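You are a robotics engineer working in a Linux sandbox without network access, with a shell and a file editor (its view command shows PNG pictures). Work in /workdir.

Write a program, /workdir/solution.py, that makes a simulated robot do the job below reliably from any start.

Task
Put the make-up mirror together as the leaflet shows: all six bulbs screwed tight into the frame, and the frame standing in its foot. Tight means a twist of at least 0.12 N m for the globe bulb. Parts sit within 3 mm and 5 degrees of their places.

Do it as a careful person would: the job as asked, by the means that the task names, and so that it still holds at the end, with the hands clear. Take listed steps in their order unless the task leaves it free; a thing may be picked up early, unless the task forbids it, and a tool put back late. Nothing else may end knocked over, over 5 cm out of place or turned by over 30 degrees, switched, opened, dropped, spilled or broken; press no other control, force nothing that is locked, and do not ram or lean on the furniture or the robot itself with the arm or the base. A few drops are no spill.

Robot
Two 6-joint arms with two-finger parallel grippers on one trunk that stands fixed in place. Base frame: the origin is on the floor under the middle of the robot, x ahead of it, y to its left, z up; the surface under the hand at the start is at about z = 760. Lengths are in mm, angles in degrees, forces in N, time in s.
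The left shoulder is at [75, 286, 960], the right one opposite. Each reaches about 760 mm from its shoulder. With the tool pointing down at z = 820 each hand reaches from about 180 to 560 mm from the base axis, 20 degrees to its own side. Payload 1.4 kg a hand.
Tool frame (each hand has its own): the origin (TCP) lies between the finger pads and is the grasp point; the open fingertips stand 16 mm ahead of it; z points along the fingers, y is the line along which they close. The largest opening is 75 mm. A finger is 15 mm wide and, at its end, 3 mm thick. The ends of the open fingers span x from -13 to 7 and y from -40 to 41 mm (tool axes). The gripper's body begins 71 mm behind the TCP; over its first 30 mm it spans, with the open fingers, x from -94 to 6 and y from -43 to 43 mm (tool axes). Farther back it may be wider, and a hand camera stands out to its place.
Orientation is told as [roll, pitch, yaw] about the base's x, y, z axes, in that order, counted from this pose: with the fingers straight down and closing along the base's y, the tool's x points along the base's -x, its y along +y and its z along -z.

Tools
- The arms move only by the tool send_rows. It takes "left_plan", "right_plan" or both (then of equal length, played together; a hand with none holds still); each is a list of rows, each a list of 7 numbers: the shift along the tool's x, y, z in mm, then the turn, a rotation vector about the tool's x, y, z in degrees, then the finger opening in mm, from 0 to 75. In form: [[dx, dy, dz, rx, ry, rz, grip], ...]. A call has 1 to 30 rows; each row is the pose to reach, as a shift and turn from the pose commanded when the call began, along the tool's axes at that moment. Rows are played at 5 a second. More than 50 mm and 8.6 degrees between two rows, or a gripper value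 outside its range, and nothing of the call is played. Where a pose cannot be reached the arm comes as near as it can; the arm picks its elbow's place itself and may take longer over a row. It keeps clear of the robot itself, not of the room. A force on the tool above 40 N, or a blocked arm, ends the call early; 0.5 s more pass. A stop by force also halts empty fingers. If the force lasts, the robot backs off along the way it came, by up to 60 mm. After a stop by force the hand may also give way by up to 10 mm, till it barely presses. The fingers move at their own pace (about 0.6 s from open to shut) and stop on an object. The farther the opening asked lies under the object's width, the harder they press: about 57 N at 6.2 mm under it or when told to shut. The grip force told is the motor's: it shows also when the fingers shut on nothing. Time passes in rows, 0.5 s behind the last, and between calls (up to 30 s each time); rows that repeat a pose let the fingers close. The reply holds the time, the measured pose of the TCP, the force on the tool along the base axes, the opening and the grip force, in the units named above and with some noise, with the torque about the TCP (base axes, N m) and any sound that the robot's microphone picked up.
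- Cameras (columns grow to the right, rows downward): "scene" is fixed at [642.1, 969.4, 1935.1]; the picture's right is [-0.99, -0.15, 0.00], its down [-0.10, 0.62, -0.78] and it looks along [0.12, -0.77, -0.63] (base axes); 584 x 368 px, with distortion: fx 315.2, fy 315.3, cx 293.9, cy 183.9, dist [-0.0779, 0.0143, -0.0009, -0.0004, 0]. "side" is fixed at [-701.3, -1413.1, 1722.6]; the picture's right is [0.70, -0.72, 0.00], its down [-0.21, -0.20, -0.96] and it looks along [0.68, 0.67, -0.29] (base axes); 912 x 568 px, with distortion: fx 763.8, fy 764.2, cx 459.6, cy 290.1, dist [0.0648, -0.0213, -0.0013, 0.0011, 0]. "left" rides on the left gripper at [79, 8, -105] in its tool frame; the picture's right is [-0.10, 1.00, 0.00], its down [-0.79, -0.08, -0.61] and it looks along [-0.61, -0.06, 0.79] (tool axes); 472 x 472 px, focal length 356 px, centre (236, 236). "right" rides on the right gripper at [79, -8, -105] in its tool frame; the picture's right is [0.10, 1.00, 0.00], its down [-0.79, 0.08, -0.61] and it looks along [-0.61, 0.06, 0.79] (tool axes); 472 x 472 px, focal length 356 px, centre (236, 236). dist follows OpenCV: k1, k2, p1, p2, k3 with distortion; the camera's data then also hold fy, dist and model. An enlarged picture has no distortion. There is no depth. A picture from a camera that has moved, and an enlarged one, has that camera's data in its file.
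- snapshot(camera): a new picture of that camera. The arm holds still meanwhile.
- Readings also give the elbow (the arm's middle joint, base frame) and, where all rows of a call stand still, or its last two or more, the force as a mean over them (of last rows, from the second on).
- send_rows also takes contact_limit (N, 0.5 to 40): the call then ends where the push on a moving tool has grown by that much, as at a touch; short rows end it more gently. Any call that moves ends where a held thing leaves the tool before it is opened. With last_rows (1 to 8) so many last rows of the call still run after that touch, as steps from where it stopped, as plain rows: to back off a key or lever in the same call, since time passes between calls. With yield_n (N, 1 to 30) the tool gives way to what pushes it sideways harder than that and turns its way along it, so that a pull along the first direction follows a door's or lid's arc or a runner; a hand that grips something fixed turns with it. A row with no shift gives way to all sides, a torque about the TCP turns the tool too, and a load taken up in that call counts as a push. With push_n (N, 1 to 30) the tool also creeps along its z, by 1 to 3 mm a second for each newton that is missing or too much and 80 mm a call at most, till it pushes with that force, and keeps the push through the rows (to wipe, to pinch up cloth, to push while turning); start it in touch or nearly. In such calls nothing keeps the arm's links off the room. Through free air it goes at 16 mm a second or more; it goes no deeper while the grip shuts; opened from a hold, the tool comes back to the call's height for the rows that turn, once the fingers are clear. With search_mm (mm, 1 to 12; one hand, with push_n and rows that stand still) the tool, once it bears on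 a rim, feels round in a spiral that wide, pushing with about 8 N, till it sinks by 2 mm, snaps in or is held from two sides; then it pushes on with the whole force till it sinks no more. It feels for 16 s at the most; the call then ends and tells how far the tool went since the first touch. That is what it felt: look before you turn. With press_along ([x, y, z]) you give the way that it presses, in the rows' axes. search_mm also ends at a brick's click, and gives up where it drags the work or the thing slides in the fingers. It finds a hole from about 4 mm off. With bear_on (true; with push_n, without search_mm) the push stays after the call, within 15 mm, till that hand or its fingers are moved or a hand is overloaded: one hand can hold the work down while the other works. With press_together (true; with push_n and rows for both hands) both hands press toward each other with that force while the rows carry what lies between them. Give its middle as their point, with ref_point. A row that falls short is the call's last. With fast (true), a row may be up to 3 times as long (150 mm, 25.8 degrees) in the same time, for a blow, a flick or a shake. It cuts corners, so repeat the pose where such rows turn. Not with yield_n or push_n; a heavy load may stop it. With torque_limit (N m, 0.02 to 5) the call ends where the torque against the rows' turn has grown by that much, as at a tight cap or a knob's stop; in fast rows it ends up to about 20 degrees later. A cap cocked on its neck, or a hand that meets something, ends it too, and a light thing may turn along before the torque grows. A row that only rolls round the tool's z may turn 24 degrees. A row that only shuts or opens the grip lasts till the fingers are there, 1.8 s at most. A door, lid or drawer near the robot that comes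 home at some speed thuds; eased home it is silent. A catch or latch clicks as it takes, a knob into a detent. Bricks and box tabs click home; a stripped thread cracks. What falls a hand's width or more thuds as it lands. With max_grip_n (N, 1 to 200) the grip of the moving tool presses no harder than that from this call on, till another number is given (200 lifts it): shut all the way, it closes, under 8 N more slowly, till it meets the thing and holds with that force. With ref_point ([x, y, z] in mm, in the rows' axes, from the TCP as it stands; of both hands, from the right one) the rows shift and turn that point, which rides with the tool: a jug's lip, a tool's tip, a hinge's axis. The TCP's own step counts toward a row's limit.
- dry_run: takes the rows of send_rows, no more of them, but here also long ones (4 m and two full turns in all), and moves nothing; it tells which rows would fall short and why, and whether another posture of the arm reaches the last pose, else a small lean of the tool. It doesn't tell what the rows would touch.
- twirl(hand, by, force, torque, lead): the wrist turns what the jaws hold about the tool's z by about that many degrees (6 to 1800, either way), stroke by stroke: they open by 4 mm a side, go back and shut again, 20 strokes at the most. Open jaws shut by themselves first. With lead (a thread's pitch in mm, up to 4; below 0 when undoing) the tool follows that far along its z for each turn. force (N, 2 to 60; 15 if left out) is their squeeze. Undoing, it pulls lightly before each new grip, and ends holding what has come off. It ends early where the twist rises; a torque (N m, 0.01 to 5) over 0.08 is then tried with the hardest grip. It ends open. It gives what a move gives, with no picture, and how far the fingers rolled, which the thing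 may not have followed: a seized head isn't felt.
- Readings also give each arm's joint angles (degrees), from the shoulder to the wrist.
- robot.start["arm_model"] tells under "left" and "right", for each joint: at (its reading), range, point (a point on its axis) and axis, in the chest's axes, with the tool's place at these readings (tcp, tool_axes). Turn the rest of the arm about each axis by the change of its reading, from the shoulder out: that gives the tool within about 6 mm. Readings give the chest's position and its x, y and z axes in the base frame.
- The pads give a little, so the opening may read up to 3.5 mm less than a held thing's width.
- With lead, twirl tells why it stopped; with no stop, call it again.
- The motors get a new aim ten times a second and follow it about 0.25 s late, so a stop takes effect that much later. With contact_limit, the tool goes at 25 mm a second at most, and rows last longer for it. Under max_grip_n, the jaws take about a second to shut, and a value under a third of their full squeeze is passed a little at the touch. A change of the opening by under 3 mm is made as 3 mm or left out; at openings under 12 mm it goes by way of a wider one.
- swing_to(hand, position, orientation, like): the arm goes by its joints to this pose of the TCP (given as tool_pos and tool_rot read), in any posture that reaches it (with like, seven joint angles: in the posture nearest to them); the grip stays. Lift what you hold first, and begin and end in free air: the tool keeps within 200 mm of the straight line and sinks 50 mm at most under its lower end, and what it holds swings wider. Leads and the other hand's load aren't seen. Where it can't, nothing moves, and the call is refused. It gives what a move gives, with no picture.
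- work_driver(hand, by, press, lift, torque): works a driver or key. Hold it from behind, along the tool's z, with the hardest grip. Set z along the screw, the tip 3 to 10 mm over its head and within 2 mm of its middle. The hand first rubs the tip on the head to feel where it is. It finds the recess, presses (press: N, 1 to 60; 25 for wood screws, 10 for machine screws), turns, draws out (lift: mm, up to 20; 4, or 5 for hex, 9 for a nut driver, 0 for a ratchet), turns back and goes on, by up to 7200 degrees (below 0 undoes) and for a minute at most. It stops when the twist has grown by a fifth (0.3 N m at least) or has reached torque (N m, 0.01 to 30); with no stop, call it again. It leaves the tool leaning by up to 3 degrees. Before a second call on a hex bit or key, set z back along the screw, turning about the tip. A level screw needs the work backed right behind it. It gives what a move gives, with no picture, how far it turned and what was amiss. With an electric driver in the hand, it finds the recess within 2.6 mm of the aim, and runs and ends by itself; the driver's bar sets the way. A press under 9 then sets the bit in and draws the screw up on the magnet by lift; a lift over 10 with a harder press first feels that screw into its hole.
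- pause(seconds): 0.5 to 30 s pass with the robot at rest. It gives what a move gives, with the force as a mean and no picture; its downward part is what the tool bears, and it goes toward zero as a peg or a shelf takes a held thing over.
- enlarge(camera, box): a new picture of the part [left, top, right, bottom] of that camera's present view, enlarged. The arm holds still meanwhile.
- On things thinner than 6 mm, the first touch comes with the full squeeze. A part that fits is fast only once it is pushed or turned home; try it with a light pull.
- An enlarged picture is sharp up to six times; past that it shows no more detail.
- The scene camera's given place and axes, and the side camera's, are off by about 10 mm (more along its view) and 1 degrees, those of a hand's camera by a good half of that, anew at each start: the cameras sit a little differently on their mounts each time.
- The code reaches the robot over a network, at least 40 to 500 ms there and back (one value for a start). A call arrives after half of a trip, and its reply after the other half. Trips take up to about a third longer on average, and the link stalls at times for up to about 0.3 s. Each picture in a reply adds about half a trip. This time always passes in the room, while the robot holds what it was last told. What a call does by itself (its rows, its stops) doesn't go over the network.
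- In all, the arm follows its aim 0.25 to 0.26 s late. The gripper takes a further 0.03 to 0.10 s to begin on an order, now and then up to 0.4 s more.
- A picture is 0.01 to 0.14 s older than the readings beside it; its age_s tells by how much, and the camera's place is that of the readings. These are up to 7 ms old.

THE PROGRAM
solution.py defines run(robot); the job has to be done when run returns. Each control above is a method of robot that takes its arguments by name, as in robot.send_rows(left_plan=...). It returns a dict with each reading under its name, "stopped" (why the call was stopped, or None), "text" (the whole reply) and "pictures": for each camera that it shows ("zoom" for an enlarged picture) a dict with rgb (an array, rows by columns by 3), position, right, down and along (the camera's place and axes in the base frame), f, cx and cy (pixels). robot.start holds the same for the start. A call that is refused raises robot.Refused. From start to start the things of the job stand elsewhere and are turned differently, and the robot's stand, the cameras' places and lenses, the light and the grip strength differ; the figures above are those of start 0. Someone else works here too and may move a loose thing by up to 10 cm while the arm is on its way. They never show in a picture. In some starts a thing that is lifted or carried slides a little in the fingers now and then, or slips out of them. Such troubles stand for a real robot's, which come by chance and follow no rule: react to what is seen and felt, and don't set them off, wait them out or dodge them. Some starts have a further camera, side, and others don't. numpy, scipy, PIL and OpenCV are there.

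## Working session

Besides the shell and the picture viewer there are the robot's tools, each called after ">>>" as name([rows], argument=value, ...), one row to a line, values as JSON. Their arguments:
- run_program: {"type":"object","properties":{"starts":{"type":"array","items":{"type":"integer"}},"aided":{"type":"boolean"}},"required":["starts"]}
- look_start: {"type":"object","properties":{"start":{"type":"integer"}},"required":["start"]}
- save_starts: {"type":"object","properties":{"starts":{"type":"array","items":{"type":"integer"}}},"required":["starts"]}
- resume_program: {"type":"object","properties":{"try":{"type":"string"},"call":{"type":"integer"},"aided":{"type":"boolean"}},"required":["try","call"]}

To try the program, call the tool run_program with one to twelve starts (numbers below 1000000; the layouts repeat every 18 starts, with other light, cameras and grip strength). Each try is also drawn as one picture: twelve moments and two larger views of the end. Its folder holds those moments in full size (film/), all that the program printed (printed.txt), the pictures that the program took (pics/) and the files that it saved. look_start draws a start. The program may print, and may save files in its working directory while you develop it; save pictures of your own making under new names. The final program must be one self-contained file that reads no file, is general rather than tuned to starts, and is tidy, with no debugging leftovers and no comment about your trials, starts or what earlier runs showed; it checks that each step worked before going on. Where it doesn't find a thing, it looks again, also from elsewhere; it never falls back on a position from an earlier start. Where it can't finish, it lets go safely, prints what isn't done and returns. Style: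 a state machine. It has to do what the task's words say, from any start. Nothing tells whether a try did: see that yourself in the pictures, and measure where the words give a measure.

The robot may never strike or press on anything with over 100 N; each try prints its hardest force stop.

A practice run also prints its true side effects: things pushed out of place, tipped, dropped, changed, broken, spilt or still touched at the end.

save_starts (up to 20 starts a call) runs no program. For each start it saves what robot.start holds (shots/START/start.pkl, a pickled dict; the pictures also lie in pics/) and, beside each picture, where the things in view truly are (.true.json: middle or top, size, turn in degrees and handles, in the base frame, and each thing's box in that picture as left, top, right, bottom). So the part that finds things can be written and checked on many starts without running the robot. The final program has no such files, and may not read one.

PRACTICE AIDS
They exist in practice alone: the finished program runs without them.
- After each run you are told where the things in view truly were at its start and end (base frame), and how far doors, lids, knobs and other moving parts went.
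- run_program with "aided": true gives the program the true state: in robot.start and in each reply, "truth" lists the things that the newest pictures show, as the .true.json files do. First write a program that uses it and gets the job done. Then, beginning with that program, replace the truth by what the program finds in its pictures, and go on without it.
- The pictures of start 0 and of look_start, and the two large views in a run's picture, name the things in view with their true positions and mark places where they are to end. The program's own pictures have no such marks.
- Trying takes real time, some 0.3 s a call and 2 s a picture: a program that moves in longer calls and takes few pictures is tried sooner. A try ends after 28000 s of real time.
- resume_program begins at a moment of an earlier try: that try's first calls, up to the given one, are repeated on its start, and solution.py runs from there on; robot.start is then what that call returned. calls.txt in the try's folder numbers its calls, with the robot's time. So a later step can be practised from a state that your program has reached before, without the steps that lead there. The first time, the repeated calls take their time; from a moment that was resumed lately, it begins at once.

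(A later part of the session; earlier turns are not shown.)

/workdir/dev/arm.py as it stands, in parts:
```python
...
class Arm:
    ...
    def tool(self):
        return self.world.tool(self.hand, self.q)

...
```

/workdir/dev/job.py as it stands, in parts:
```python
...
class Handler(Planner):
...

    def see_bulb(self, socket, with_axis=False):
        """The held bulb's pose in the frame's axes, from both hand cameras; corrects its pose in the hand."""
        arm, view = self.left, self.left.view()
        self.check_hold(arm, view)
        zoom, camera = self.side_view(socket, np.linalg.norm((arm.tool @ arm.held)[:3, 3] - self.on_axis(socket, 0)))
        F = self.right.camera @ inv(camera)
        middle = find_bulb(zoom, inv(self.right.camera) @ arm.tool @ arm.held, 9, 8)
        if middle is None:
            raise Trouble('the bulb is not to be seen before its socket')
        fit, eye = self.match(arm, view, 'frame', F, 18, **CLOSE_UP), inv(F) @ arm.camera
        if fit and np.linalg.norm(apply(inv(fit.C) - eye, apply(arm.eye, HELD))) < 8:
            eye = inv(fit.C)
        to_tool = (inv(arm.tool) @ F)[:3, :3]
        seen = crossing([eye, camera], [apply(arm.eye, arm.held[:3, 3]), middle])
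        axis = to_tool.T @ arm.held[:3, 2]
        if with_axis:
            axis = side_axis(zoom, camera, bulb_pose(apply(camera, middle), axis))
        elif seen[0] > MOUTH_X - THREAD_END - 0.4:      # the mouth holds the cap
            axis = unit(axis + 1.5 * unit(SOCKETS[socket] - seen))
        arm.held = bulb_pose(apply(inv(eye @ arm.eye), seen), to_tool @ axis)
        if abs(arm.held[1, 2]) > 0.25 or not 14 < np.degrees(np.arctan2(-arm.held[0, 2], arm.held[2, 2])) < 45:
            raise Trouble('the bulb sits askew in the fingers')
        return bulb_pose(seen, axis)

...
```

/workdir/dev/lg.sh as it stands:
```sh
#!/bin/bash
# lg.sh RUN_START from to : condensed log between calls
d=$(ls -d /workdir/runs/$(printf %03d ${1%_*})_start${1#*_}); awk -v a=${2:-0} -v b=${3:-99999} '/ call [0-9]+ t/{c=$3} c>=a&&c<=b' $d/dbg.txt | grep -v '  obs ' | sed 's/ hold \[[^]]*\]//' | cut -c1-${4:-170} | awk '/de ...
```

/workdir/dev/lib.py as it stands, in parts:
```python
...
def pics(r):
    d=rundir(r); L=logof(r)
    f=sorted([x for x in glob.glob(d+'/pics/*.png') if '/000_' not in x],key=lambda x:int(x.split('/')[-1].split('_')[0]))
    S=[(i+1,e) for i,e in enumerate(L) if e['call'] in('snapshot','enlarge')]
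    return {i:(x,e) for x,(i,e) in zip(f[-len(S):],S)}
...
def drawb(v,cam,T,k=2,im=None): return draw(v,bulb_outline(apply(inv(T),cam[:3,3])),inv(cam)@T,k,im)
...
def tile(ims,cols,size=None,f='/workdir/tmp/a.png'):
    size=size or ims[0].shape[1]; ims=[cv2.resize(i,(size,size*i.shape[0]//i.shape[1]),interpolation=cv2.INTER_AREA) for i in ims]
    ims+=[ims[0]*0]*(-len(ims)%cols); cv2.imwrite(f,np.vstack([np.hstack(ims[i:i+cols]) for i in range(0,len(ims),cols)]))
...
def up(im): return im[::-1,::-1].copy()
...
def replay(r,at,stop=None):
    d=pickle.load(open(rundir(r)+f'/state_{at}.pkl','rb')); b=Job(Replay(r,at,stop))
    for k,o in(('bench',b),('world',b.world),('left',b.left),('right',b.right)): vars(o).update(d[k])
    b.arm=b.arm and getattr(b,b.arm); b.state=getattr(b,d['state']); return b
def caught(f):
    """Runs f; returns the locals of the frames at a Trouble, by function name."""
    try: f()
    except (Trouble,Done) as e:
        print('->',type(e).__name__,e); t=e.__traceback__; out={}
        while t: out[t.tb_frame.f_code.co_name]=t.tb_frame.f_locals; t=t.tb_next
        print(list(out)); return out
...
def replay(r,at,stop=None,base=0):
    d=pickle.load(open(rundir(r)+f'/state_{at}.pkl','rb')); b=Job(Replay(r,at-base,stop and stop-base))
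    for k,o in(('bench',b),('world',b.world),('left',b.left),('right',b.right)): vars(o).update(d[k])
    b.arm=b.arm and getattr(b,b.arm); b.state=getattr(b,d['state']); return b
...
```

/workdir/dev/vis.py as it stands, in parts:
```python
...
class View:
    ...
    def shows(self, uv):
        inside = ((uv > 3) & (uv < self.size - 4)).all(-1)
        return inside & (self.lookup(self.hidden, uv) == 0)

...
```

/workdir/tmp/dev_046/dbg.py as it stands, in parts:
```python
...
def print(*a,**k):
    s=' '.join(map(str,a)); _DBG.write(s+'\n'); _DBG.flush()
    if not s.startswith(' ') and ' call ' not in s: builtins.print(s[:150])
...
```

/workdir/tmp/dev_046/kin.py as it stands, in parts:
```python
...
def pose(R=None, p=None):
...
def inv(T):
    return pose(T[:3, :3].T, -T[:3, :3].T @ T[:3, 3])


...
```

```bash
cd /workdir/dev; ./lg.sh 49_25 585 630 | head -14; cat > t37.py <<'E'
from lib import *
r=sys.argv[1]; base=int(sys.argv[3]) if len(sys.argv)>3 else 0
j=replay(r,int(sys.argv[2]),base=base); o=caught(j.state); l=o['see_bulb']; i=j.link.robot.i; P=pics(r); arm=j.left
zoom=l['zoom']; C=inv(j.right.camera)@arm.tool@arm.held
im=drawb(zoom,pose(),C); uv=np.stack(np.meshgrid(np.arange(472),np.arange(472)),-1).astype(float)
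sh=cv2.resize(zoom.shows(uv).astype(np.uint8),None,fx=2,fy=2); im[sh==0,0]=200
tile([up(im),up(drawb(l['view'],arm.camera,arm.tool@arm.held)),up(cv2.imread(P[i-1][0]))],3,560); print(arm.held[:3,3],arm.opening)
E
python3 t37.py 49_25 $(grep -B3 '^start_bulb:' ../runs/049_start25/dbg.txt | awk '/^start_bulb call/{print $3}') 420
```

```text
fetch call 586 t 1148.3 cpu 10
  #171 left again (-35,166,32 -7/-14) (-34,166,34 -10/-15)
  #181 picked [-7.88 -1.21 15.5 ] meant [-3. -0.  7.] open 31.9 z [ 0.67 -0.11 -0.74] axis [-0.53 -0.    0.85]
  #183 watch 5 [ 65.82 -15.64] 365 (-70, 15)
start_bulb call 604 t 1189.7 cpu 13
  #188 shift [ 0.7  -0.6   0.84]
start_bulb: the bulb is not to be seen before its socket
recover call 612 t 1198.5 cpu 13
  #210 left again (-35,165,33 -10/-16) (-51,169,35 -10/-18)
  #210 put (-35,165,33 -10/-16) tilt 42
survey call 630 t 1236.6 cpu 16
  #217 standing [-0.05 -2.3   0.27 -6.88  0.81  1.02]
  #241 scan (36,229,33 -10/-15) (-51,169,35 -10/-19) (37,296,32 -11/-16) (33,165,32 -4/-16)
-> Trouble the bulb is not to be seen before its socket
['caught', 'start_bulb', 'line_up', 'see_bulb']
[-6.75 -1.28 23.61] 31.9
```

View /workdir/tmp/a.png

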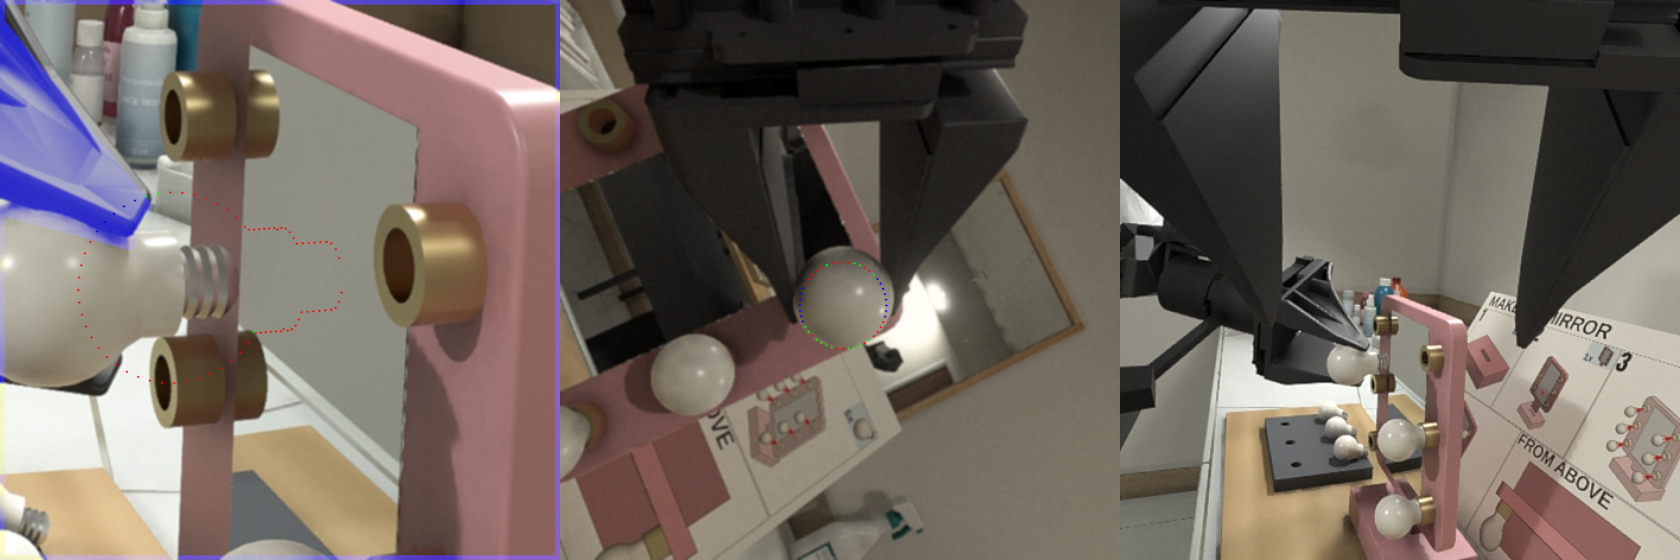

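```bash
cd /workdir/dev && wc -l kin.py vis.py bulb.py space.py world.py arm.py bench.py plan.py job.py && cat job.py
```

```text
  138 kin.py
  314 vis.py
  191 bulb.py
   72 space.py
   73 world.py
  229 arm.py
  222 bench.py
  139 plan.py
  603 job.py
 1981 total


# ---------------------------------------------------------------- handling the bulbs

CARRY_GRIP, TURN_GRIP = 15.0, 6.0
TIGHT_GRIP, HARDEST_GRIP = 13.0, 18.0   # the fingers slip on the globe before the foot lifts
THREAD_START, SEATED = 30.3, 23.2       # how far a globe's middle is out of the socket's mouth
TWIST_RISE = 0.16                       # N m over the twist of a bulb that still turns freely
PUSHED, LEAN = 27.5, 2.6                # the globe's aim at the thread's start, and how far that tips the frame back
CLOSE_UP = dict(degrees=0.5, fewest=20)   # a view of a small part of the frame tells little of how it is turned


class Handler(Planner):
    """The moves that the states are made of."""

    def look_again(self, arm, B):
        """Inspects a loose bulb anew and returns its present pose."""
        self.park(self.other(arm))
        seen = self.inspect(arm, B[:3, 3])
        if seen is None:
            raise Trouble('a bulb is no longer where it lay')
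        self.loose = [seen if known is B else known for known in self.loose]
        return seen

    def pick(self, arm, B, T):
        """Takes up the bulb at the pose B, with the tool at about T."""
        arm.grip, middle, held = BULB_OPENING, B[:3, 3], inv(T) @ B
        self.travel(arm, T @ APPROACH)
        arm.barred.append(arm.solve(T))         # a grasp that fails is not tried again
        for back, step, across in ((16, 10, 16), (0, 4, 6)):
            seen = self.globe(arm, middle, across)
            ray = unit(seen - arm.camera[:3, 3])
            middle = seen - 0.4 * ray * (ray @ (seen - middle))
            T = shifted(T, middle - apply(T, held[:3, 3]))
            arm.line(T @ pose(p=-back * Z), step)
        arm.settle(T, within=1.2, tries=2)
        self.grip_globe(arm, CARRY_GRIP)
        arm.barred.pop()
        arm.holds, arm.held = 'bulb', held
        self.loose = [known for known in self.loose if known is not B]
        arm.line(shifted(T, 50 * Z), 14)
        self.check_hold(arm)

    def grip_globe(self, arm, force):
        arm.shut(force)
        if not 28 < arm.opening < 37:
            raise Trouble('the fingers missed the globe')

    def check_hold(self, arm, view=None):
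        """Finds the globe between the fingers anew."""
        middle = self.globe(arm, apply(arm.tool, arm.held[:3, 3]), 9, view)
        arm.held = pose(arm.held[:3, :3], apply(inv(arm.tool), middle))

    def put_down(self, arm, place, T):
        """Lays the held bulb at the pose place, with the tool at about T."""
        self.travel(arm, shifted(T, 35 * Z))
        view = arm.view()
        self.glance(arm, view)
        self.check_hold(arm, view)
        T = shifted(T, place[:3, 3] - apply(T, arm.held[:3, 3]))
        arm.line(shifted(T, 8 * Z), 6)
        arm.settle(shifted(T, 8 * Z), within=1.2, tries=2)
        arm.line(shifted(T, -3 * Z), 2, touching=True)
        arm.open(BULB_OPENING)
        self.loose.append(place)
        arm.line(arm.tool @ APPROACH, 12)
        self.look_again(arm, place)

    def watch(self, socket, held):
        """Sets the right camera to see a socket from the side, past the left hand."""
        first, last = self.stroke_range(socket, held)
        poses = [self.facing(self.on_axis(socket, out), roll, held) for out in (22, 75) for roll in (first, (first + last) / 2, last)]
        sweep = [self.left.balls(q) for q in (self.world.readings('left', T) for T in poses) if q is not None]
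        body = Balls(placed(poses[0], hand_balls(46)[hand_balls(46)[:, 2] < -35]), 10)
        bulbs = [Balls(placed(self.mark('frame'), fitted_balls([k])), 6) for k in self.fitted - {socket}]
        aside = 15 - SOCKETS[socket][2] / 14       # keeps most of the frame in the picture
        self.right.grip = 75.0
        view = self.look_at(self.right, self.on_axis(socket, 14), 330, 64, -15, aside=aside,
                            shunned=[Balls(np.vstack(sweep), ARM_GAP + 20)], blockers=[body, *bulbs])
        self.confirm(self.right, view, 'frame')

    def side_view(self, socket, out):
        """An enlarged picture from the right camera of a socket and a globe that is about so far
        out of it, and that camera's pose in the frame's axes."""
        arm, view = self.right, self.right.view()
        fit = self.match(arm, view, 'frame')
        if not fit:
            raise Trouble('the frame is not where it was')
        zoom = arm.zoom(view, self.on_axis(socket, out / 2 + 3), 105)
        views = [self.covered(arm, each, 'frame') for each in (view, zoom)]
        C = refine(views, FRAME, fit.C, (4, 3, 2, 2), (2, 4), inv(arm.camera) @ self.mark('frame')).C
        hand = inv(arm.camera) @ self.left.tool
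        self.left.hide_hand(zoom, hand, [np.sign(inv(hand)[1, 3])])
        return zoom, inv(C)

    def depth(self, socket):
        """How far the globe of the bulb in a socket is out of the mouth; nan where it does not show."""
        zoom, camera = self.side_view(socket, 26)
        middle = find_bulb(zoom, inv(camera) @ bulb_pose(SOCKETS[socket] - 26 * X, X), 7, 3)
        if middle is None:
            return np.nan
        ray = camera[:3, :3] @ middle
        return np.linalg.lstsq(np.column_stack([ray, X]), SOCKETS[socket] - camera[:3, 3], rcond=None)[0][1]

    def roll_shift(self, socket, first, last):
        """How far a socket seems to shift, by the left arm's errors, from the first roll to the last."""
        arm, sights = self.left, []
        for roll in (last, first):
            arm.line(self.facing(self.on_axis(socket, 50), roll, arm.held), 15)
            self.world.drift('left', 0.3)
            view = arm.view()
            fit = self.confirm(arm, view, 'frame', pixels=30, **CLOSE_UP)
            sights.append((arm.q, apply(inv(arm.eye) @ fit.C, SOCKETS[socket])))
            self.check_hold(arm, view)
        return np.subtract(*[apply(self.world.tool('left', q), mouth) for q, mouth in sights])

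    def see_bulb(self, socket, with_axis=False):
        """The held bulb's pose in the frame's axes, from both hand cameras; corrects its pose in the hand."""
        arm, view = self.left, self.left.view()
        self.check_hold(arm, view)
        zoom, camera = self.side_view(socket, np.linalg.norm((arm.tool @ arm.held)[:3, 3] - self.on_axis(socket, 0)))
        F = self.right.camera @ inv(camera)
        middle = find_bulb(zoom, inv(self.right.camera) @ arm.tool @ arm.held, 9, 8)
        if middle is None:
            raise Trouble('the bulb is not to be seen before its socket')
        fit, eye = self.match(arm, view, 'frame', F, 18, **CLOSE_UP), inv(F) @ arm.camera
        if fit and np.linalg.norm(apply(inv(fit.C) - eye, apply(arm.eye, HELD))) < 8:
            eye = inv(fit.C)
        to_tool = (inv(arm.tool) @ F)[:3, :3]
        seen = crossing([eye, camera], [apply(arm.eye, arm.held[:3, 3]), middle])
        axis = to_tool.T @ arm.held[:3, 2]
        if with_axis:
            axis = side_axis(zoom, camera, bulb_pose(apply(camera, middle), axis))
        elif seen[0] > MOUTH_X - THREAD_END - 0.4:      # the mouth holds the cap
            axis = unit(axis + 1.5 * unit(SOCKETS[socket] - seen))
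        arm.held = bulb_pose(apply(inv(eye @ arm.eye), seen), to_tool @ axis)
        if abs(arm.held[1, 2]) > 0.25 or not 14 < np.degrees(np.arctan2(-arm.held[0, 2], arm.held[2, 2])) < 45:
            raise Trouble('the bulb sits askew in the fingers')
        return bulb_pose(seen, axis)

    def line_up(self, socket, roll, with_axis):
        """Brings the cap's tip just before the socket's mouth. Returns the left arm's error there."""
        arm, error = self.left, np.zeros(3)
        arm.line(self.facing(self.on_axis(socket, 48), roll, arm.held), 4, 3)
        for k in range(4):
            B = self.see_bulb(socket, with_axis and k == 0)
            error = apply(arm.tool, arm.held[:3, 3]) - apply(self.mark('frame'), B[:3, 3])
            if k and np.linalg.norm((apply(B, CAP_END * Z) - SOCKETS[socket])[1:]) < 1.5:
                break
            T = self.facing(self.on_axis(socket, CAP_END + 5) + error, roll, arm.held)
            arm.line(T, 4, 3)
            arm.settle(T, apply(arm.held, CAP_END * Z), 1.0, 3)
        return error

    def feel_in(self, socket, roll, error):
        """Presses the cap into the mouth and circles it there. Returns the left arm's error, corrected,
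        when the cap is in up to its thread, or None."""
        arm, middle = self.left, self.left.held[:3, 3]
        for radius in (0, 2, 3, 3):
            point, held = self.on_axis(socket, PUSHED, LEAN) + error, pose(arm.held[:3, :3], middle)
            circle = [point + radius * heading(90, a) for a in range(0, 361, 45)] if radius else []
            arm.through([self.facing(p, roll, held, LEAN) for p in [point, *circle, point]], 2, touching=True)
            tip = apply(self.see_bulb(socket), CAP_END * Z) - SOCKETS[socket]
            error = error - self.mark('frame')[:3, 1:3] @ tip[1:]
            if tip[0] > CAP_END - THREAD_START:
                arm.held = pose(arm.held[:3, :3], middle)
                return error
        return None

    def stays_in(self, socket):
        """Whether the left camera sees the held bulb still in the socket."""
        arm, view = self.left, self.left.view()
        self.check_hold(arm, view)
        fit = self.match(self.right, self.right.view(), 'frame')
        fit = fit and self.match(arm, view, 'frame', self.right.camera @ fit.C, 24, **CLOSE_UP)
        if not fit:
            raise Trouble('the frame is not to be seen behind the bulb')
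        return (SOCKETS[socket] - apply(inv(fit.C) @ arm.eye, arm.held[:3, 3]))[0] < THREAD_START + 2.3

    def roll(self, rolls, points, held, lean=0, **options):
        """Rolls the left hand about the axis of a bulb whose globe goes from the first point to the second."""
        n = int(abs(rolls[1] - rolls[0]) / 6.2) + 2
        poses = [self.facing(point, roll, held, lean) for point, roll in zip(np.linspace(*points, n), np.linspace(*rolls, n))]
        self.left.follow([self.left.solve(T) for T in poses[1:]], **options)

    def back_off(self, arm):
        """Draws a hand back out of what it is close to."""
        if arm.gaps(arm.q, self.furniture() + self.mirror() + self.strays()).min() < 12:
            ways = [arm.tool @ APPROACH, shifted(arm.tool, 50 * Z)]
            if arm.holds == 'bulb':
                ways = [shifted(arm.tool, -45 * (arm.tool @ arm.held)[:3, 2]), *ways]
            elif arm.holds == 'frame':
                ways = ways[1:]
            arm.line(max(ways, key=lambda T: min(arm.room(T, self.solids(arm), margin=0), 12)), 10)


# ---------------------------------------------------------------- the job

COLLAR_GRASP = pose(tilted(0, 70), (-10.3, -68, 0)) @ pose(p=(1.5, 0, -15.5))   # the tool in the frame's axes
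COLLAR = pose(p=(-14.5, -68, 0))
TONGUE_CORNER = pose(p=(5.4, -25, TONGUE_END))
SLOT_DEPTH = 24.5
ORDER = (1, 3, 5, 0, 2, 4)            # the right column first, each from the bottom up
TRAY_PLACES = [(465, 210), (380, 300), (560, 120), (560, 300), (380, 120)]
MOST_TROUBLES, MOST_MOVES = 9, 30


class Job(Handler):
    """The state machine: a state is a method that does one step and returns the next state."""

    def __init__(self, robot):
        super().__init__(robot)
        self.standing, self.tight = False, set()
        self.twists = {socket: [] for socket in ORDER}
        self.arm = self.bulb = self.limit = self.socket = None     # what the next state works on
        self.trail = []                                            # the frame's poses since it left its rests
        self.seat = None                                           # the tool's pose at which the held bulb may have caught
        self.troubles = self.moves = self.misses = 0

    def run(self, state):
        while state:
            try:
                state = state()
            except Trouble as trouble:
                print(f'{state.__name__}: {trouble}')
                self.troubles += 1
                state = self.recover if self.troubles < MOST_TROUBLES else self.give_up

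    def around(self, name, offset):
        """Places at which to look for a thing that belongs at this offset on the board."""
        usual = apply(self.board, offset)
        first = self.mark(name)[:3, 3] if name in self.world.nominal else usual
        return [first, usual + (-70, 70, 0), usual + (-70, -70, 0), usual]

    def survey(self):
        for arm in (self.left, self.right):
            if arm.eye is None:
                arm.view()
            self.park(arm)
        if 'tray' not in self.world.nominal:
            self.discover(self.left, 'tray', TRAY_PLACES)
        self.discover(self.left, 'tray', self.around('tray', (0, 230, 0)))
        if self.standing:
            self.find_standing()
        else:
            self.discover(self.left, 'foot', self.around('foot', (60, 0, 0)))
            self.park(self.left)
            self.discover(self.right, 'foot', self.around('foot', (60, 0, 0)))
            self.discover(self.right, 'frame', self.around('frame', (0, -250, 0)))
        self.scan()
        return self.choose

    def find_standing(self):
        """Finds the standing mirror anew, and whether the socket last worked on holds a bulb."""
        try:
            self.discover(self.left, 'frame', self.around('frame', (60, 0, 0)), RESTING['foot'] @ STANDING)
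        except Trouble:
            self.standing = bool(self.tight)
            raise
        F = self.mark('frame')
        foot = pose(rot(Z, bearing(F[:3, 0])[0]), (*apply(F, (0, 0, -135))[:2], BOARD_Z))
        if np.linalg.norm(difference(foot, self.mark('foot'))) > 6:
            self.world.place('foot', foot, ON_THE_BOARD)
        self.check_standing()
        if self.socket is not None:
            self.fitted = self.tight | ({self.socket} if self.shows_bulb(self.socket) else set())

    def shows_bulb(self, socket):
        """Whether the left camera sees a bulb in this socket from any side."""
        for azimuth, elevation in ((-15, -20), (-40, -35), (5, -40)):
            view = self.look_at(self.left, self.on_axis(socket, 26), 260, azimuth, elevation)
            self.confirm(self.left, view, 'frame')
            if find_globe(view, apply(inv(self.left.camera), self.on_axis(socket, 26)), 7, 8) is not None:
                return True
        return False

    def choose(self):
        """Picks the next step: finish a bulb, lay the bulbs out, stand the frame, fit a bulb, check."""
        self.socket = next((k for k in ORDER if k not in self.tight), None)
        if self.socket is None:
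            return self.check
        if self.socket in self.fitted:
            return self.screw
        solids = self.finished()
        if self.plan_move(lambda B: solids):
            return self.move_bulb
        if not self.standing:
< truncated lines 299-316 >
...):
        self.moves += 1
        B = self.look_again(self.arm, self.bulb)
        move = self.best_move(self.arm, B, self.limit)
        if move:
            _, grasp, place, release = move
            self.pick(self.arm, B, grasp)
            self.put_down(self.arm, place, release)
        return self.choose

    def take_frame(self):
        arm = self.right
        self.park(self.left)
        for azimuth in (25, -35):
            self.confirm(arm, self.look_at(arm, self.mark('frame')[:3, 3], 310, azimuth, -62), 'frame')
        arm.grip = 38.0
        self.travel(arm, shifted(self.mark('frame') @ COLLAR_GRASP, 70 * Z))
        for height, step in ((20, 15), (0, 6)):
            self.confirm(arm, arm.view(), 'frame')
            arm.line(shifted(self.mark('frame') @ COLLAR_GRASP, height * Z), step)
        T = self.mark('frame') @ COLLAR_GRASP
        arm.settle(T, within=1, tries=2)
        arm.line(shifted(T, -2.5 * Z), 2, touching=True)
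        arm.shut(200)
        if not 19 < arm.opening < 26:
            raise Trouble('the fingers missed the collar')
        arm.holds, arm.held, self.trail = 'frame', inv(COLLAR_GRASP), [self.mark('frame')]
        halfway = pose(rot(Y, -50) @ LYING, apply(self.board, (-20, -250, 176))) @ pose(p=(15, 68, 0))
        for F in (shifted(self.mark('frame'), 55 * Z), halfway, pose(p=apply(self.board, (45, -150, 216)))):
            self.trail.append(F)
            self.carry(F)
            if not self.holds_firmly():
                raise Trouble('the frame has slid in the fingers')
        return self.stand_frame

    def carry(self, F):
        self.travel(self.right, F @ inv(self.right.held), step=20, turn=4)
        self.check_frame_hold()

    def check_frame_hold(self):
        """Finds the frame's pose in the right hand anew, also where it has swung round the collar."""
        arm, view, best = self.right, self.right.view(), None
        for spin, swing in product((0, 14, -14, 28, -28), (0, 15, -15, 30, -30, 45, -45, 60)):
            if best and best.share > 0.52 or not 19 < arm.opening < 26:
                break
            turned = arm.held @ COLLAR @ nudge([spin, swing, 0, 0, 0, 0]) @ inv(COLLAR)
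            fit = self.match(arm, view, 'frame', arm.tool @ turned)
            best = max(best, fit, key=lambda fit: fit.share * fit.count if fit else 0)
        if not best:
            raise Trouble('the frame is not to be seen in the fingers')
        arm.held = inv(arm.eye) @ best.C

    def holds_firmly(self):
        slip = difference(COLLAR_GRASP @ self.right.held @ COLLAR, COLLAR)
        return np.linalg.norm(slip[:3]) < 12 and slip[3] < 5.5 and abs(slip[5]) < 6

    def watch_slot(self):
        """Sets the left camera to see the slot, and returns the foot's pose in that camera's axes."""
        arm = self.left
        final = self.mark('foot') @ STANDING
        shunned = [Balls(placed(shifted(final, up * Z), FRAME_BALLS), 15) for up in (0, 55)]
        shunned += [Balls(self.right.balls(self.right.solve(shifted(final @ COLLAR_GRASP, up * Z))), ARM_GAP) for up in (0, 55)]
        view = self.look_at(arm, apply(self.mark('foot'), (0, 0, 50)), 350, -55, -27, shunned)
        fit = self.confirm(arm, view, 'foot')
        views = [view, arm.zoom(view, apply(self.mark('foot'), (0, 0, 30)), 180)]
        return refine([self.covered(arm, each, 'foot') for each in views], FOOT, fit.C, (4, 3, 2, 2)).C

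    def see_tongue(self, foot):
        """Corrects the frame's pose in the right hand by what the left camera sees of it and the
        foot. Returns the frame's pose in the foot's axes."""
        arm, view = self.left, self.left.view()
        views = [view, arm.zoom(view, apply(self.mark('foot'), (0, 0, 45)), 180)]
        fit = self.match(arm, view, 'frame', self.right.tool @ self.right.held)
        now = refine([self.covered(arm, each, 'foot') for each in views], FOOT, foot, (8, 5, 3, 2), (0.5, 10))
        if not fit or now.share < 0.3:
            raise Trouble('the tongue is not to be seen over the slot')
        if np.linalg.norm(now.C[:3, 3] - foot[:3, 3]) > 2.5:
            foot[:] = now.C
        return inv(foot) @ refine([self.covered(arm, each, 'frame') for each in views], FRAME, fit.C, (4, 3, 2, 2)).C

    def stand_frame(self):
        """Sets one corner of the tongue into the slot, feels it home, and lowers the frame."""
        arm = self.right
        foot = self.watch_slot()

        def at(x, y, height, pitch, roll):
            corner = pose(rot(Y, pitch) @ rot(X, roll), (x + 5.4, y - 25, FOOT_HEIGHT + height))
            return self.mark('foot') @ corner @ inv(TONGUE_CORNER) @ inv(arm.held)

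        self.travel(arm, at(-4, 7, 30, 8, 6), step=20, turn=4)
        for height in (14, 5):
            arm.held = inv(arm.tool) @ self.mark('foot') @ self.see_tongue(foot)
            arm.line(at(-4, 7, height, 8, 6), 4, 2)
            arm.settle(at(-4, 7, height, 8, 6), (arm.held @ TONGUE_CORNER)[:3, 3], 1.5, 3)
        x, y = (self.see_tongue(foot) @ TONGUE_CORNER)[:2, 3] + (-5.4, 25)
        if abs(x + 4) > 4 or abs(y - 7) > 6:
            raise Trouble('the tongue is not over the slot')
        feel = [(-5, 7, -9, 8, 6), (1, 7, -9, 8, 6), (0, 7, -11, 1, 6), (0, -4, -11, 0, 6), (0, -4, -14, 0, 0), (0, 0, -16, 0, 0)]
        arm.through([at(*point) for point in feel], 2, 1, touching=True)
        if self.see_tongue(foot)[2, 3] > STANDING[2, 3] + SLOT_DEPTH - 2.5:
            raise Trouble('the tongue did not find the slot')
        self.lower_frame(foot)
        arm.open(40)
        self.standing = True
        self.world.place('frame', self.mark('foot') @ STANDING, [2, 2, 1, 4, 4, 1])
        arm.line(arm.tool @ APPROACH, 10)
        self.park(arm)
        self.check_standing()
        return self.choose

    def lower_frame(self, foot):
        """Rocks the frame down its slot, and takes the strain off the arm between the pushes."""
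        arm = self.right
        for _ in range(5):
            F = self.see_tongue(foot)
            if F[2, 3] < STANDING[2, 3] + 2:
                return
            arm.relax()
            mouth = inv(arm.tool) @ self.mark('foot') @ pose(p=(0, 0, FOOT_HEIGHT))
            upright, way = -rotvec(F[:3, :3]) * [1, 1, 0], min(F[2, 3] - STANDING[2, 3], 10)
            rocking = [(0, -1.5, 0.3), (1, 0, 0.5), (0, 1, 0.7), (-1, 0, 0.9), (0, -1.5, 1), (0, 0, 1)]
            arm.through([arm.tool @ mouth @ nudge([*upright + (roll, pitch, 0), 0, 0, -way * part]) @ inv(mouth)
                         for roll, pitch, part in rocking], 3, 1, touching=True)

    def check_standing(self):
        """Makes sure that the frame stands all the way down in its foot; returns the picture."""
        arm = self.left
        view = self.look_at(arm, apply(self.mark('foot'), (0, 0, 60)), 440, -30, -25)
        frame, foot = self.confirm(arm, view, 'frame').C, self.confirm(arm, view, 'foot', degrees=1).C
        mouth = FOOT_HEIGHT * Z
        aside = np.cross(unit(apply(foot, mouth)), apply(frame @ inv(STANDING), mouth))
        if np.linalg.norm(aside) > 3 or np.linalg.norm(difference(frame, foot)[:3]) > 5:
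            raise Trouble('the frame does not sit right in its foot')
        return view

    def fetch(self):
        B = self.look_again(self.left, self.bulb)
        T = screwing_grasp(self.left, B, self.finished() + self.strays(B))
        if T is None:
            return self.choose
        self.pick(self.left, B, T)
        self.misses = 0
        self.watch(self.socket, self.left.held)
        _, last = self.stroke_range(self.socket, self.left.held)
        self.travel(self.left, self.facing(self.on_axis(self.socket, 75), last, self.left.held))
        return self.start_bulb

    def start_bulb(self):
        """Sets the held bulb into its socket and gives it the first turn."""
        arm, socket = self.left, self.socket
        first, last = self.stroke_range(socket, arm.held)
        shift = self.roll_shift(socket, first, last)
        error = self.line_up(socket, first, with_axis=not self.misses)
        self.seat = self.facing(self.on_axis(socket, PUSHED + 1) + error, first, arm.held)
        error = self.feel_in(socket, first, error)
        if error is not None:
            start = self.on_axis(socket, PUSHED, LEAN) + error
            self.roll((first, last), (start, start + shift), arm.held, LEAN, touching=True)
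            self.seat = self.facing(self.on_axis(socket, PUSHED + 1) + error + shift, last, arm.held)
        return self.try_bulb

    def try_bulb(self):
        """Tries the bulb with a light pull. Lets it go where its thread has caught, else draws it out."""
        arm, socket, outward = self.left, self.socket, -self.mark('frame')[:3, 0]
        seat, self.seat, arm.holds = self.seat, None, None
        self.fitted.add(socket)
        for pull in (10, 22):
            arm.line(shifted(seat, pull * outward), 2, touching=True)
            if self.stays_in(socket):
                arm.line(seat, 2, touching=True)
                arm.open(ROLL_OPENING)
                self.confirm(self.right, self.right.view(), 'frame')
                return self.screw
        arm.holds = 'bulb'
        self.fitted.remove(socket)
        self.confirm(self.right, self.right.view(), 'frame')
        self.misses += 1
        if self.misses > 2:
            raise Trouble('the thread does not catch')
        return self.start_bulb

    def screw(self):
        """Turns the bulb stroke by stroke, till it is seated and the fingers slip on it."""
        arm, socket, held = self.left, self.socket, slanted()
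        first, last = self.stroke_range(socket, held)
        end = self.on_axis(socket, 27)
        if np.linalg.norm(apply(arm.tool, HELD) - end) > 25:
            self.watch(socket, held)
            arm.grip = ROLL_OPENING
            self.travel(arm, self.facing(self.on_axis(socket, 85), last, held))
            view = arm.view()
            self.confirm(arm, view, 'frame', pixels=30, **CLOSE_UP)
            end = self.globe(arm, self.on_axis(socket, 27), 10, view)
        arm.line(self.facing(self.globe(arm, end, 12), last, held), 8, 3)
        inward, twists = self.mark('frame')[:3, 0], self.twists[socket]
        shift, grip, out = np.zeros(3), TURN_GRIP, np.inf
        for stroke in range(int(2400 / (last - first))):
            end = self.globe(arm, apply(arm.tool, HELD), 9)
            self.roll((last, first), (end, end - shift), held)
            start = self.globe(arm, apply(arm.tool, HELD), 9)
            shift = end - start - inward * (inward @ (end - start))
            arm.settle(self.facing(start, first, held), HELD, 0.8, 2)
            if stroke % 3 == 0 or not out > SEATED + 2:
                before, out = out, self.depth(socket)
                if out < SEATED or out > before - 0.2:
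                    grip = min(grip + 2.5, HARDEST_GRIP)
            self.grip_globe(arm, grip)
            self.roll((first, last), (start, start + shift + 1.5 * inward), held, touching=True)
            twists.append(-inward @ arm.reading('moment'))
            arm.open(ROLL_OPENING)
            rise = twists[-4:] - np.median(twists[:7])
            seated = out < SEATED or out < SEATED + 2.5 and rise.min() > TWIST_RISE
            if seated and (rise[-1] > 1.4 * TWIST_RISE or rise[-2:].mean() > TWIST_RISE and grip > TIGHT_GRIP):
                self.tight.add(socket)
                arm.line(shifted(arm.tool, -55 * inward), 12)
                return self.choose
        raise Trouble('the bulb does not get tight')

    def check(self):
        """Makes sure that the mirror stands with all its bulbs, and takes the hands away."""
        self.park(self.right)
        view = self.check_standing()
        for socket in ORDER:
            near = apply(inv(self.left.camera), self.on_axis(socket, 23))
            if view and find_globe(view, near, 6, 10) is None:
                view = None
            if not view and not self.shows_bulb(socket):
                self.tight.discard(socket)
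                self.fitted.discard(socket)
                raise Trouble('a bulb is missing from the frame')
        self.park(self.left)
        print('The mirror stands in its foot, with all six bulbs tight.')

    def free_hands(self):
        """Opens the fingers that hold nothing, takes the strain off the arms, and draws them back."""
        for arm in (self.left, self.right):
            if not arm.holds or arm.opening < 15 or self.seat is not None:
                arm.open(max(arm.opening, BULB_OPENING))
            elif arm.holds == 'bulb':
                arm.relax()
            self.back_off(arm)
        self.seat = None

    def recover(self):
        if self.seat is not None and self.left.opening > 15:
            return self.try_bulb
        self.free_hands()
        if self.right.holds == 'frame':
            self.check_frame_hold()
            if self.holds_firmly() and len(self.trail) == 4:
                self.carry(self.trail[-1])
                self.discover(self.left, 'foot', self.around('foot', (60, 0, 0)))
                return self.stand_frame
        self.lay_frame_back()
        self.lay_bulbs_down()
        return self.survey

    def lay_bulbs_down(self):
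        for arm in (self.left, self.right):
            if arm.holds == 'bulb':
                solids = self.furniture() + self.mirror() + self.strays()
                for held, (_, place) in product((arm.held, slanted()), self.resting_places()):
                    release = setting_down(arm, held, place, solids)
                    if release is not None:
                        self.put_down(arm, place, release)
                        break

    def lay_frame_back(self):
        arm = self.right
        if arm.holds == 'frame':
            self.park(self.left)
            for F in self.trail[-2:0:-1]:
                self.carry(self.in_reach(F))
                self.trail.pop()
            for height in (30, 10, -4):
                self.check_frame_hold()
                arm.line(self.in_reach(shifted(self.trail[0], height * Z)) @ inv(arm.held), 5, 3)
            arm.open(40)
            self.back_off(arm)

    def in_reach(self, F):
        """The pose F of the held frame, turned in its plane as far as the wrist needs it."""
        turned = [F @ pose(rot(X, turn)) for turn in sorted(range(-40, 41, 5), key=abs)]
        return next((T for T in turned if self.right.margin(T @ inv(self.right.held)) > 4), F)

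    def give_up(self):
        for step in (self.free_hands, self.lay_bulbs_down, self.lay_frame_back, self.free_hands):
            try:
                step()
            except Trouble as trouble:
                print(f'{step.__name__}: {trouble}')
        if not self.standing:
            print('Not done: the frame does not stand in its foot.')
        print(f'Not done: {len(SOCKETS) - len(self.tight)} bulbs are not screwed tight, and the mirror is unchecked.')


def run(robot):
    job = Job(robot)
    job.run(job.survey)
```

```bash
cd /workdir/dev && cat bench.py
```

```text
# ---------------------------------------------------------------- looking at the table

LYING = np.column_stack([-Z, X, -Y])          # the frame on its back, its tongue to the left
STANDING = pose(p=(0, 0, 157.5))              # the frame in the foot's axes
TRAY_TOP = 18.0
RESTING = {'tray': pose(p=(0, 0, BOARD_Z)), 'foot': pose(p=(0, 0, BOARD_Z)), 'frame': pose(LYING, (0, 0, 812))}
ON_THE_BOARD = [0.2, 0.2, 10, 60, 60, 0.5]    # how far a thing's turn and shift are open when it lies flat
ANYHOW = [8, 8, 10, 60, 60, 15]
WOBBLE = [1, 1, 0.7, 2, 2, 0.7]
BODY = [Box(pose(), (-300, -475, 0), (198, 475, 838)),                # what the robot keeps its own hands out of
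        Balls(np.array([[60, y, z, 70.0] for y in (-300, 300) for z in (860, 910, 960)]))]
SCAN = [(-80, 330), (60, 330), (60, 150), (-80, 150), (-80, -30), (60, -30),
        (-80, 480), (60, 480), (190, 350), (-80, -200), (60, -200), (-80, -400), (60, -400)]


class Bench:
    """What is known of the things on the table, and the ways of looking at them."""

    def __init__(self, robot):
        self.link, self.world = Link(robot), World()
        self.left, self.right = Arm(self.link, self.world, 'left'), Arm(self.link, self.world, 'right')
        self.loose = []          # poses of the bulbs that lie about
        self.fitted = set()      # the sockets that hold a bulb
        self.outlooks = cycle([(0, -72), (0, -80), (-35, -62), (35, -62)])

    def other(self, arm):
        return self.right if arm is self.left else self.left

    def mark(self, name):
        return self.world.mark(name)

    def furniture(self):
        if 'tray' not in self.world.nominal:
            return [*BODY, Box(pose(), (150, -2000, 0), (2000, 2000, 840)), Box(pose(), (490, -2000, 0), (2000, 2000, 1030))]
        board = self.board
        return [*BODY, Box(board, (-175, -2000, -700), (2000, 2000, TABLE_Z - BOARD_Z)),
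                Box(board, (-125, -400, -9), (125, 400, 0)),
                Box(board, (-95, -370, 0), (95, -150, 35)),                                  # the frame's rests
                Box(board @ pose(rot(Y, 17), (128, 0, -9)), (0, -212, 0), (250, 212, 285)),  # the leaflet
                Box(self.mark('tray'), (-64, -95, 0), (64, 95, TRAY_TOP))]

    @property
    def board(self):
        return self.mark('tray') @ pose(p=(0, -230, 0))

    def mirror(self, F=None, fitted=None):
        """The foot and, unless a hand holds it, the frame with its bulbs; or with the frame at F."""
        solids = []
        if 'foot' in self.world.nominal:
            solids.append(Box(self.mark('foot'), (-45, -70, 0), (45, 70, FOOT_HEIGHT)))
        if F is None and 'frame' in self.world.nominal and self.right.holds != 'frame':
            F = self.mark('frame')
        if F is not None:
            collars = np.array([[*socket + 7 * X, 13] for socket in SOCKETS])
            solids += [Box(F, (FACE_X, -90, -105), (8, 90, 105)), Box(F, (-6, -25, TONGUE_END), (6, 25, 0)),
                       Balls(placed(F, np.vstack([collars, fitted_balls(self.fitted if fitted is None else fitted)])))]
        return solids

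    def strays(self, but=None):
        return [Balls(placed(B, BULB_BALLS)) for B in self.loose if B is not but]

    def solids(self, arm):
        """All that the arm has to keep clear of."""
        other = self.other(arm)
        return self.furniture() + self.mirror() + self.strays() + [Balls(other.balls(other.q), ARM_GAP)]

    def travel(self, arm, T, **options):
        arm.travel(T, self.solids(arm), **options)

    def park(self, arm):
        """Takes the arm up and out to its own side."""
        T = pose(tilted(0, 25), (330, 390 if arm is self.left else -390, 1030))
        if np.linalg.norm(arm.tool[:3, 3] - T[:3, 3]) > 40:
            self.travel(arm, T)

    def viewpoint(self, arm, target, distance, azimuth, elevation, shunned=(), blockers=(), aside=19.5):
        """A free tool pose from which the camera sees the target along about this line of sight, or None."""
        solids = self.solids(arm) + list(shunned)
        for T in arm.viewpoints(target, azimuth, elevation, distance, aside):
            sight = np.column_stack([np.linspace(target, apply(T, CAMERA_PLACE), 30)[3:], np.full(27, 5.0)])
            if arm.room(T, solids) > CLEARANCE + 5 and all(blocker.gap(sight) > 0 for blocker in blockers):
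                return T
        return None

    def look_at(self, arm, target, *sight, **options):
        """Turns the arm's camera on the target and takes a picture."""
        T = self.viewpoint(arm, target, *sight, **options)
        if T is None:
            raise Trouble(f'the {arm.hand} camera gets no view of {target.round()}')
        self.travel(arm, T)
        return arm.view()

    def covered(self, arm, view, name):
        """The view with all that may cover a landmark marked in it."""
        balls = [placed(B, BULB_BALLS) for B in self.loose]
        for each in (self.left, self.right):
            if each is not arm:
                balls.append(placed(each.tool, hand_balls(round(each.opening))))
            if each.holds != name:
                balls.append(placed(each.tool, each.load))
        if 'frame' in self.world.nominal and self.right.holds != 'frame':
            balls.append(placed(self.mark('frame'), fitted_balls(self.fitted)))
            if name != 'frame':
                balls.append(placed(self.mark('frame'), FRAME_BALLS))
        return view.behind(placed(inv(arm.camera), np.vstack(balls)))

    def match(self, arm, view, name, T=None, pixels=45, degrees=8, fewest=35):
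        """The fit of a landmark that the view shows close to its known pose, or to T; else None."""
        C = inv(arm.camera) @ (self.mark(name) if T is None else T)
        view = self.covered(arm, view, name)
        P, uv, _ = image_edges(view, MODELS[name], C)
        if (view.shows(uv) & (P[:, 2] > 20)).sum() < 1.4 * fewest:
            return None
        fit = locate(view, MODELS[name], C, pixels, degrees)
        return fit if fit.share > 0.42 and fit.count > fewest else None

    def confirm(self, arm, view, name, **options):
        """Takes in the view of a landmark that may have shifted a little; returns the fit."""
        fit = self.match(arm, view, name, **options)
        self.world.loosen(name, WOBBLE if name == 'frame' else [0, 0, 0.5, 1.5, 1.5, 0])
        if not fit or self.world.observe(arm.hand, arm.q, arm.eye, name, fit, 8) > 8:
            raise Trouble(f'the {name} is not where it was')
        return fit

    def glance(self, arm, view):
        """Takes in the tray and the foot, where the view happens to show them."""
        for name in ('tray', 'foot'):
            fit = self.match(arm, view, name, pixels=15)
            if fit and fit.share > 0.6:
                self.world.observe(arm.hand, arm.q, arm.eye, name, fit, 5)

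    def discover(self, arm, name, places, resting=None):
        """Looks at these places in turn till a landmark shows that rests in its usual way, or in this one."""
        for place in places:
            T = shifted(RESTING[name] if resting is None else resting, (*place[:2], 0))
            view = self.look_at(arm, T[:3, 3], 430, 0.4 * arm.azimuth_to(T[:3, 3]), -62 if resting is None else -30)
            C = inv(arm.camera) @ spot(view, arm.camera, MODELS[name], T, 220, range(-36, 37, 6))
            fit = locate(view, MODELS[name], C, pixels=12)
            if fit.share > 0.5 and fit.count > 0.3 * len(MODELS[name].front):
                if name not in self.world.nominal or self.world.observe(arm.hand, arm.q, arm.eye, name, fit, 6) > 6:
                    seen = arm.camera @ fit.C
                    turn = rot(Z, rotvec(seen[:3, :3] @ T[:3, :3].T)[2])
                    self.world.place(name, pose(turn @ T[:3, :3], (*seen[:2, 3], T[2, 3])),
                                     ANYHOW if name == 'frame' else ON_THE_BOARD)
                    self.world.observe(arm.hand, arm.q, arm.eye, name, fit, 9)
                return
        raise Trouble(f'the {name} is not to be seen')

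    def globe(self, arm, near, across, view=None):
        """The place of the globe that the arm's camera shows near this point."""
        view, expected = view or arm.view(), apply(inv(arm.camera), near)
        for B in self.loose:
            if np.linalg.norm(B[:3, 3] - near) > 25 and apply(inv(arm.camera), B[:3, 3])[2] < expected[2]:
                view = view.behind(placed(inv(arm.camera) @ B, BULB_BALLS))
        for search in ((across, 8, 0.5), (3, 3, 0.33)):      # a faint outline counts only close to its place
            middle = find_globe(view, expected, *search)
            if middle is not None:
                return apply(arm.camera, middle)
        raise Trouble('the bulb is not where it should be')

    def possible_axes(self, middle):
        """The ways in which a bulb with its globe here can point without reaching into the furniture."""
        solids = self.furniture() + self.mirror()
        axes = [axis for axis in ALL_AXES if min(solid.gap(np.array([[*middle + 29 * axis, 6]])) for solid in solids) > -4]
        if (abs(apply(inv(self.mark('tray')), middle)[:2]) < (50, 80)).all():
            return [axis for axis in axes if axis[2] > -0.4] + [-Z]
        return axes or ALL_AXES

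    def inspect(self, arm, near):
        """The pose of the bulb that lies near this point, seen from above and from its side; or None."""
        views, joints_at, middles = [], [], []
        azimuth, elevation, across = 0.6 * arm.azimuth_to(near), -80, 22
        for _ in range(2):
            others = [Balls(placed(B, BULB_BALLS)) for B in self.loose if np.linalg.norm(B[:3, 3] - near) > 25]
            T = self.viewpoint(arm, near, 215, azimuth, elevation, blockers=self.mirror() + others)
            if T is None:
                return None
            self.travel(arm, T)
            view = arm.view()
            self.glance(arm, view)
            middle = find_globe(view, apply(inv(arm.camera), near), across, 18)
            if middle is None:
                return None
            views, joints_at, middles = [*views, view], [*joints_at, arm.q], [*middles, middle]
            cameras = [self.world.tool(arm.hand, q) @ inv(arm.eye) for q in joints_at]
            near = crossing(cameras, middles)
            sights = [(v, shifted(c, near - apply(c, m))) for v, c, m in zip(views, cameras, middles)]
            B = find_stem(sights, near, self.possible_axes(near))
            aside = (bearing(B[:3, 2])[0] - azimuth) % 180 - 90
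            azimuth, elevation, across = azimuth + np.clip(aside, -55, 55), -42, 14
        return B

    def may_hold_bulb(self, points):
        """Whether each of these points lies over the open table, off the frame and the known bulbs."""
        x, y, _ = apply(inv(self.board), points).T
        allowed = (x > -185) & (x < np.where(abs(y) < 225, 125, 260)) & (abs(y) < 600)
        allowed &= (abs(apply(inv(self.mark('frame')), points)) > (45, 100, 115)).any(1)
        for B in self.loose:
            allowed &= np.linalg.norm(points[:, :2] - B[:2, 3], axis=1) > 22
        return allowed

    def scan(self):
        """Looks over the table, from another side each time, till all the loose bulbs are known."""
        self.loose = []
        turn, elevation = next(self.outlooks)
        for x, y in SCAN:
            if len(self.loose) + len(self.fitted) >= len(SOCKETS):
                return
            arm, target = self.left if y > -100 else self.right, apply(self.board, (x, y, GLOBE))
            self.park(self.other(arm))
            T = self.viewpoint(arm, target, 310, 0.4 * arm.azimuth_to(target) + turn, elevation)
            if T is None:
                continue
            self.travel(arm, T)
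            view = arm.view()
            self.glance(arm, view)
            for near in spot_globes(self.covered(arm, view, 'tray'), arm.camera, BOARD_Z + 21, self.may_hold_bulb):
                B = self.inspect(arm, near) if self.may_hold_bulb(near[None])[0] else None
                if B is not None and all(np.linalg.norm(B[:3, 3] - known[:3, 3]) > 20 for known in self.loose):
                    self.loose.append(B)
```

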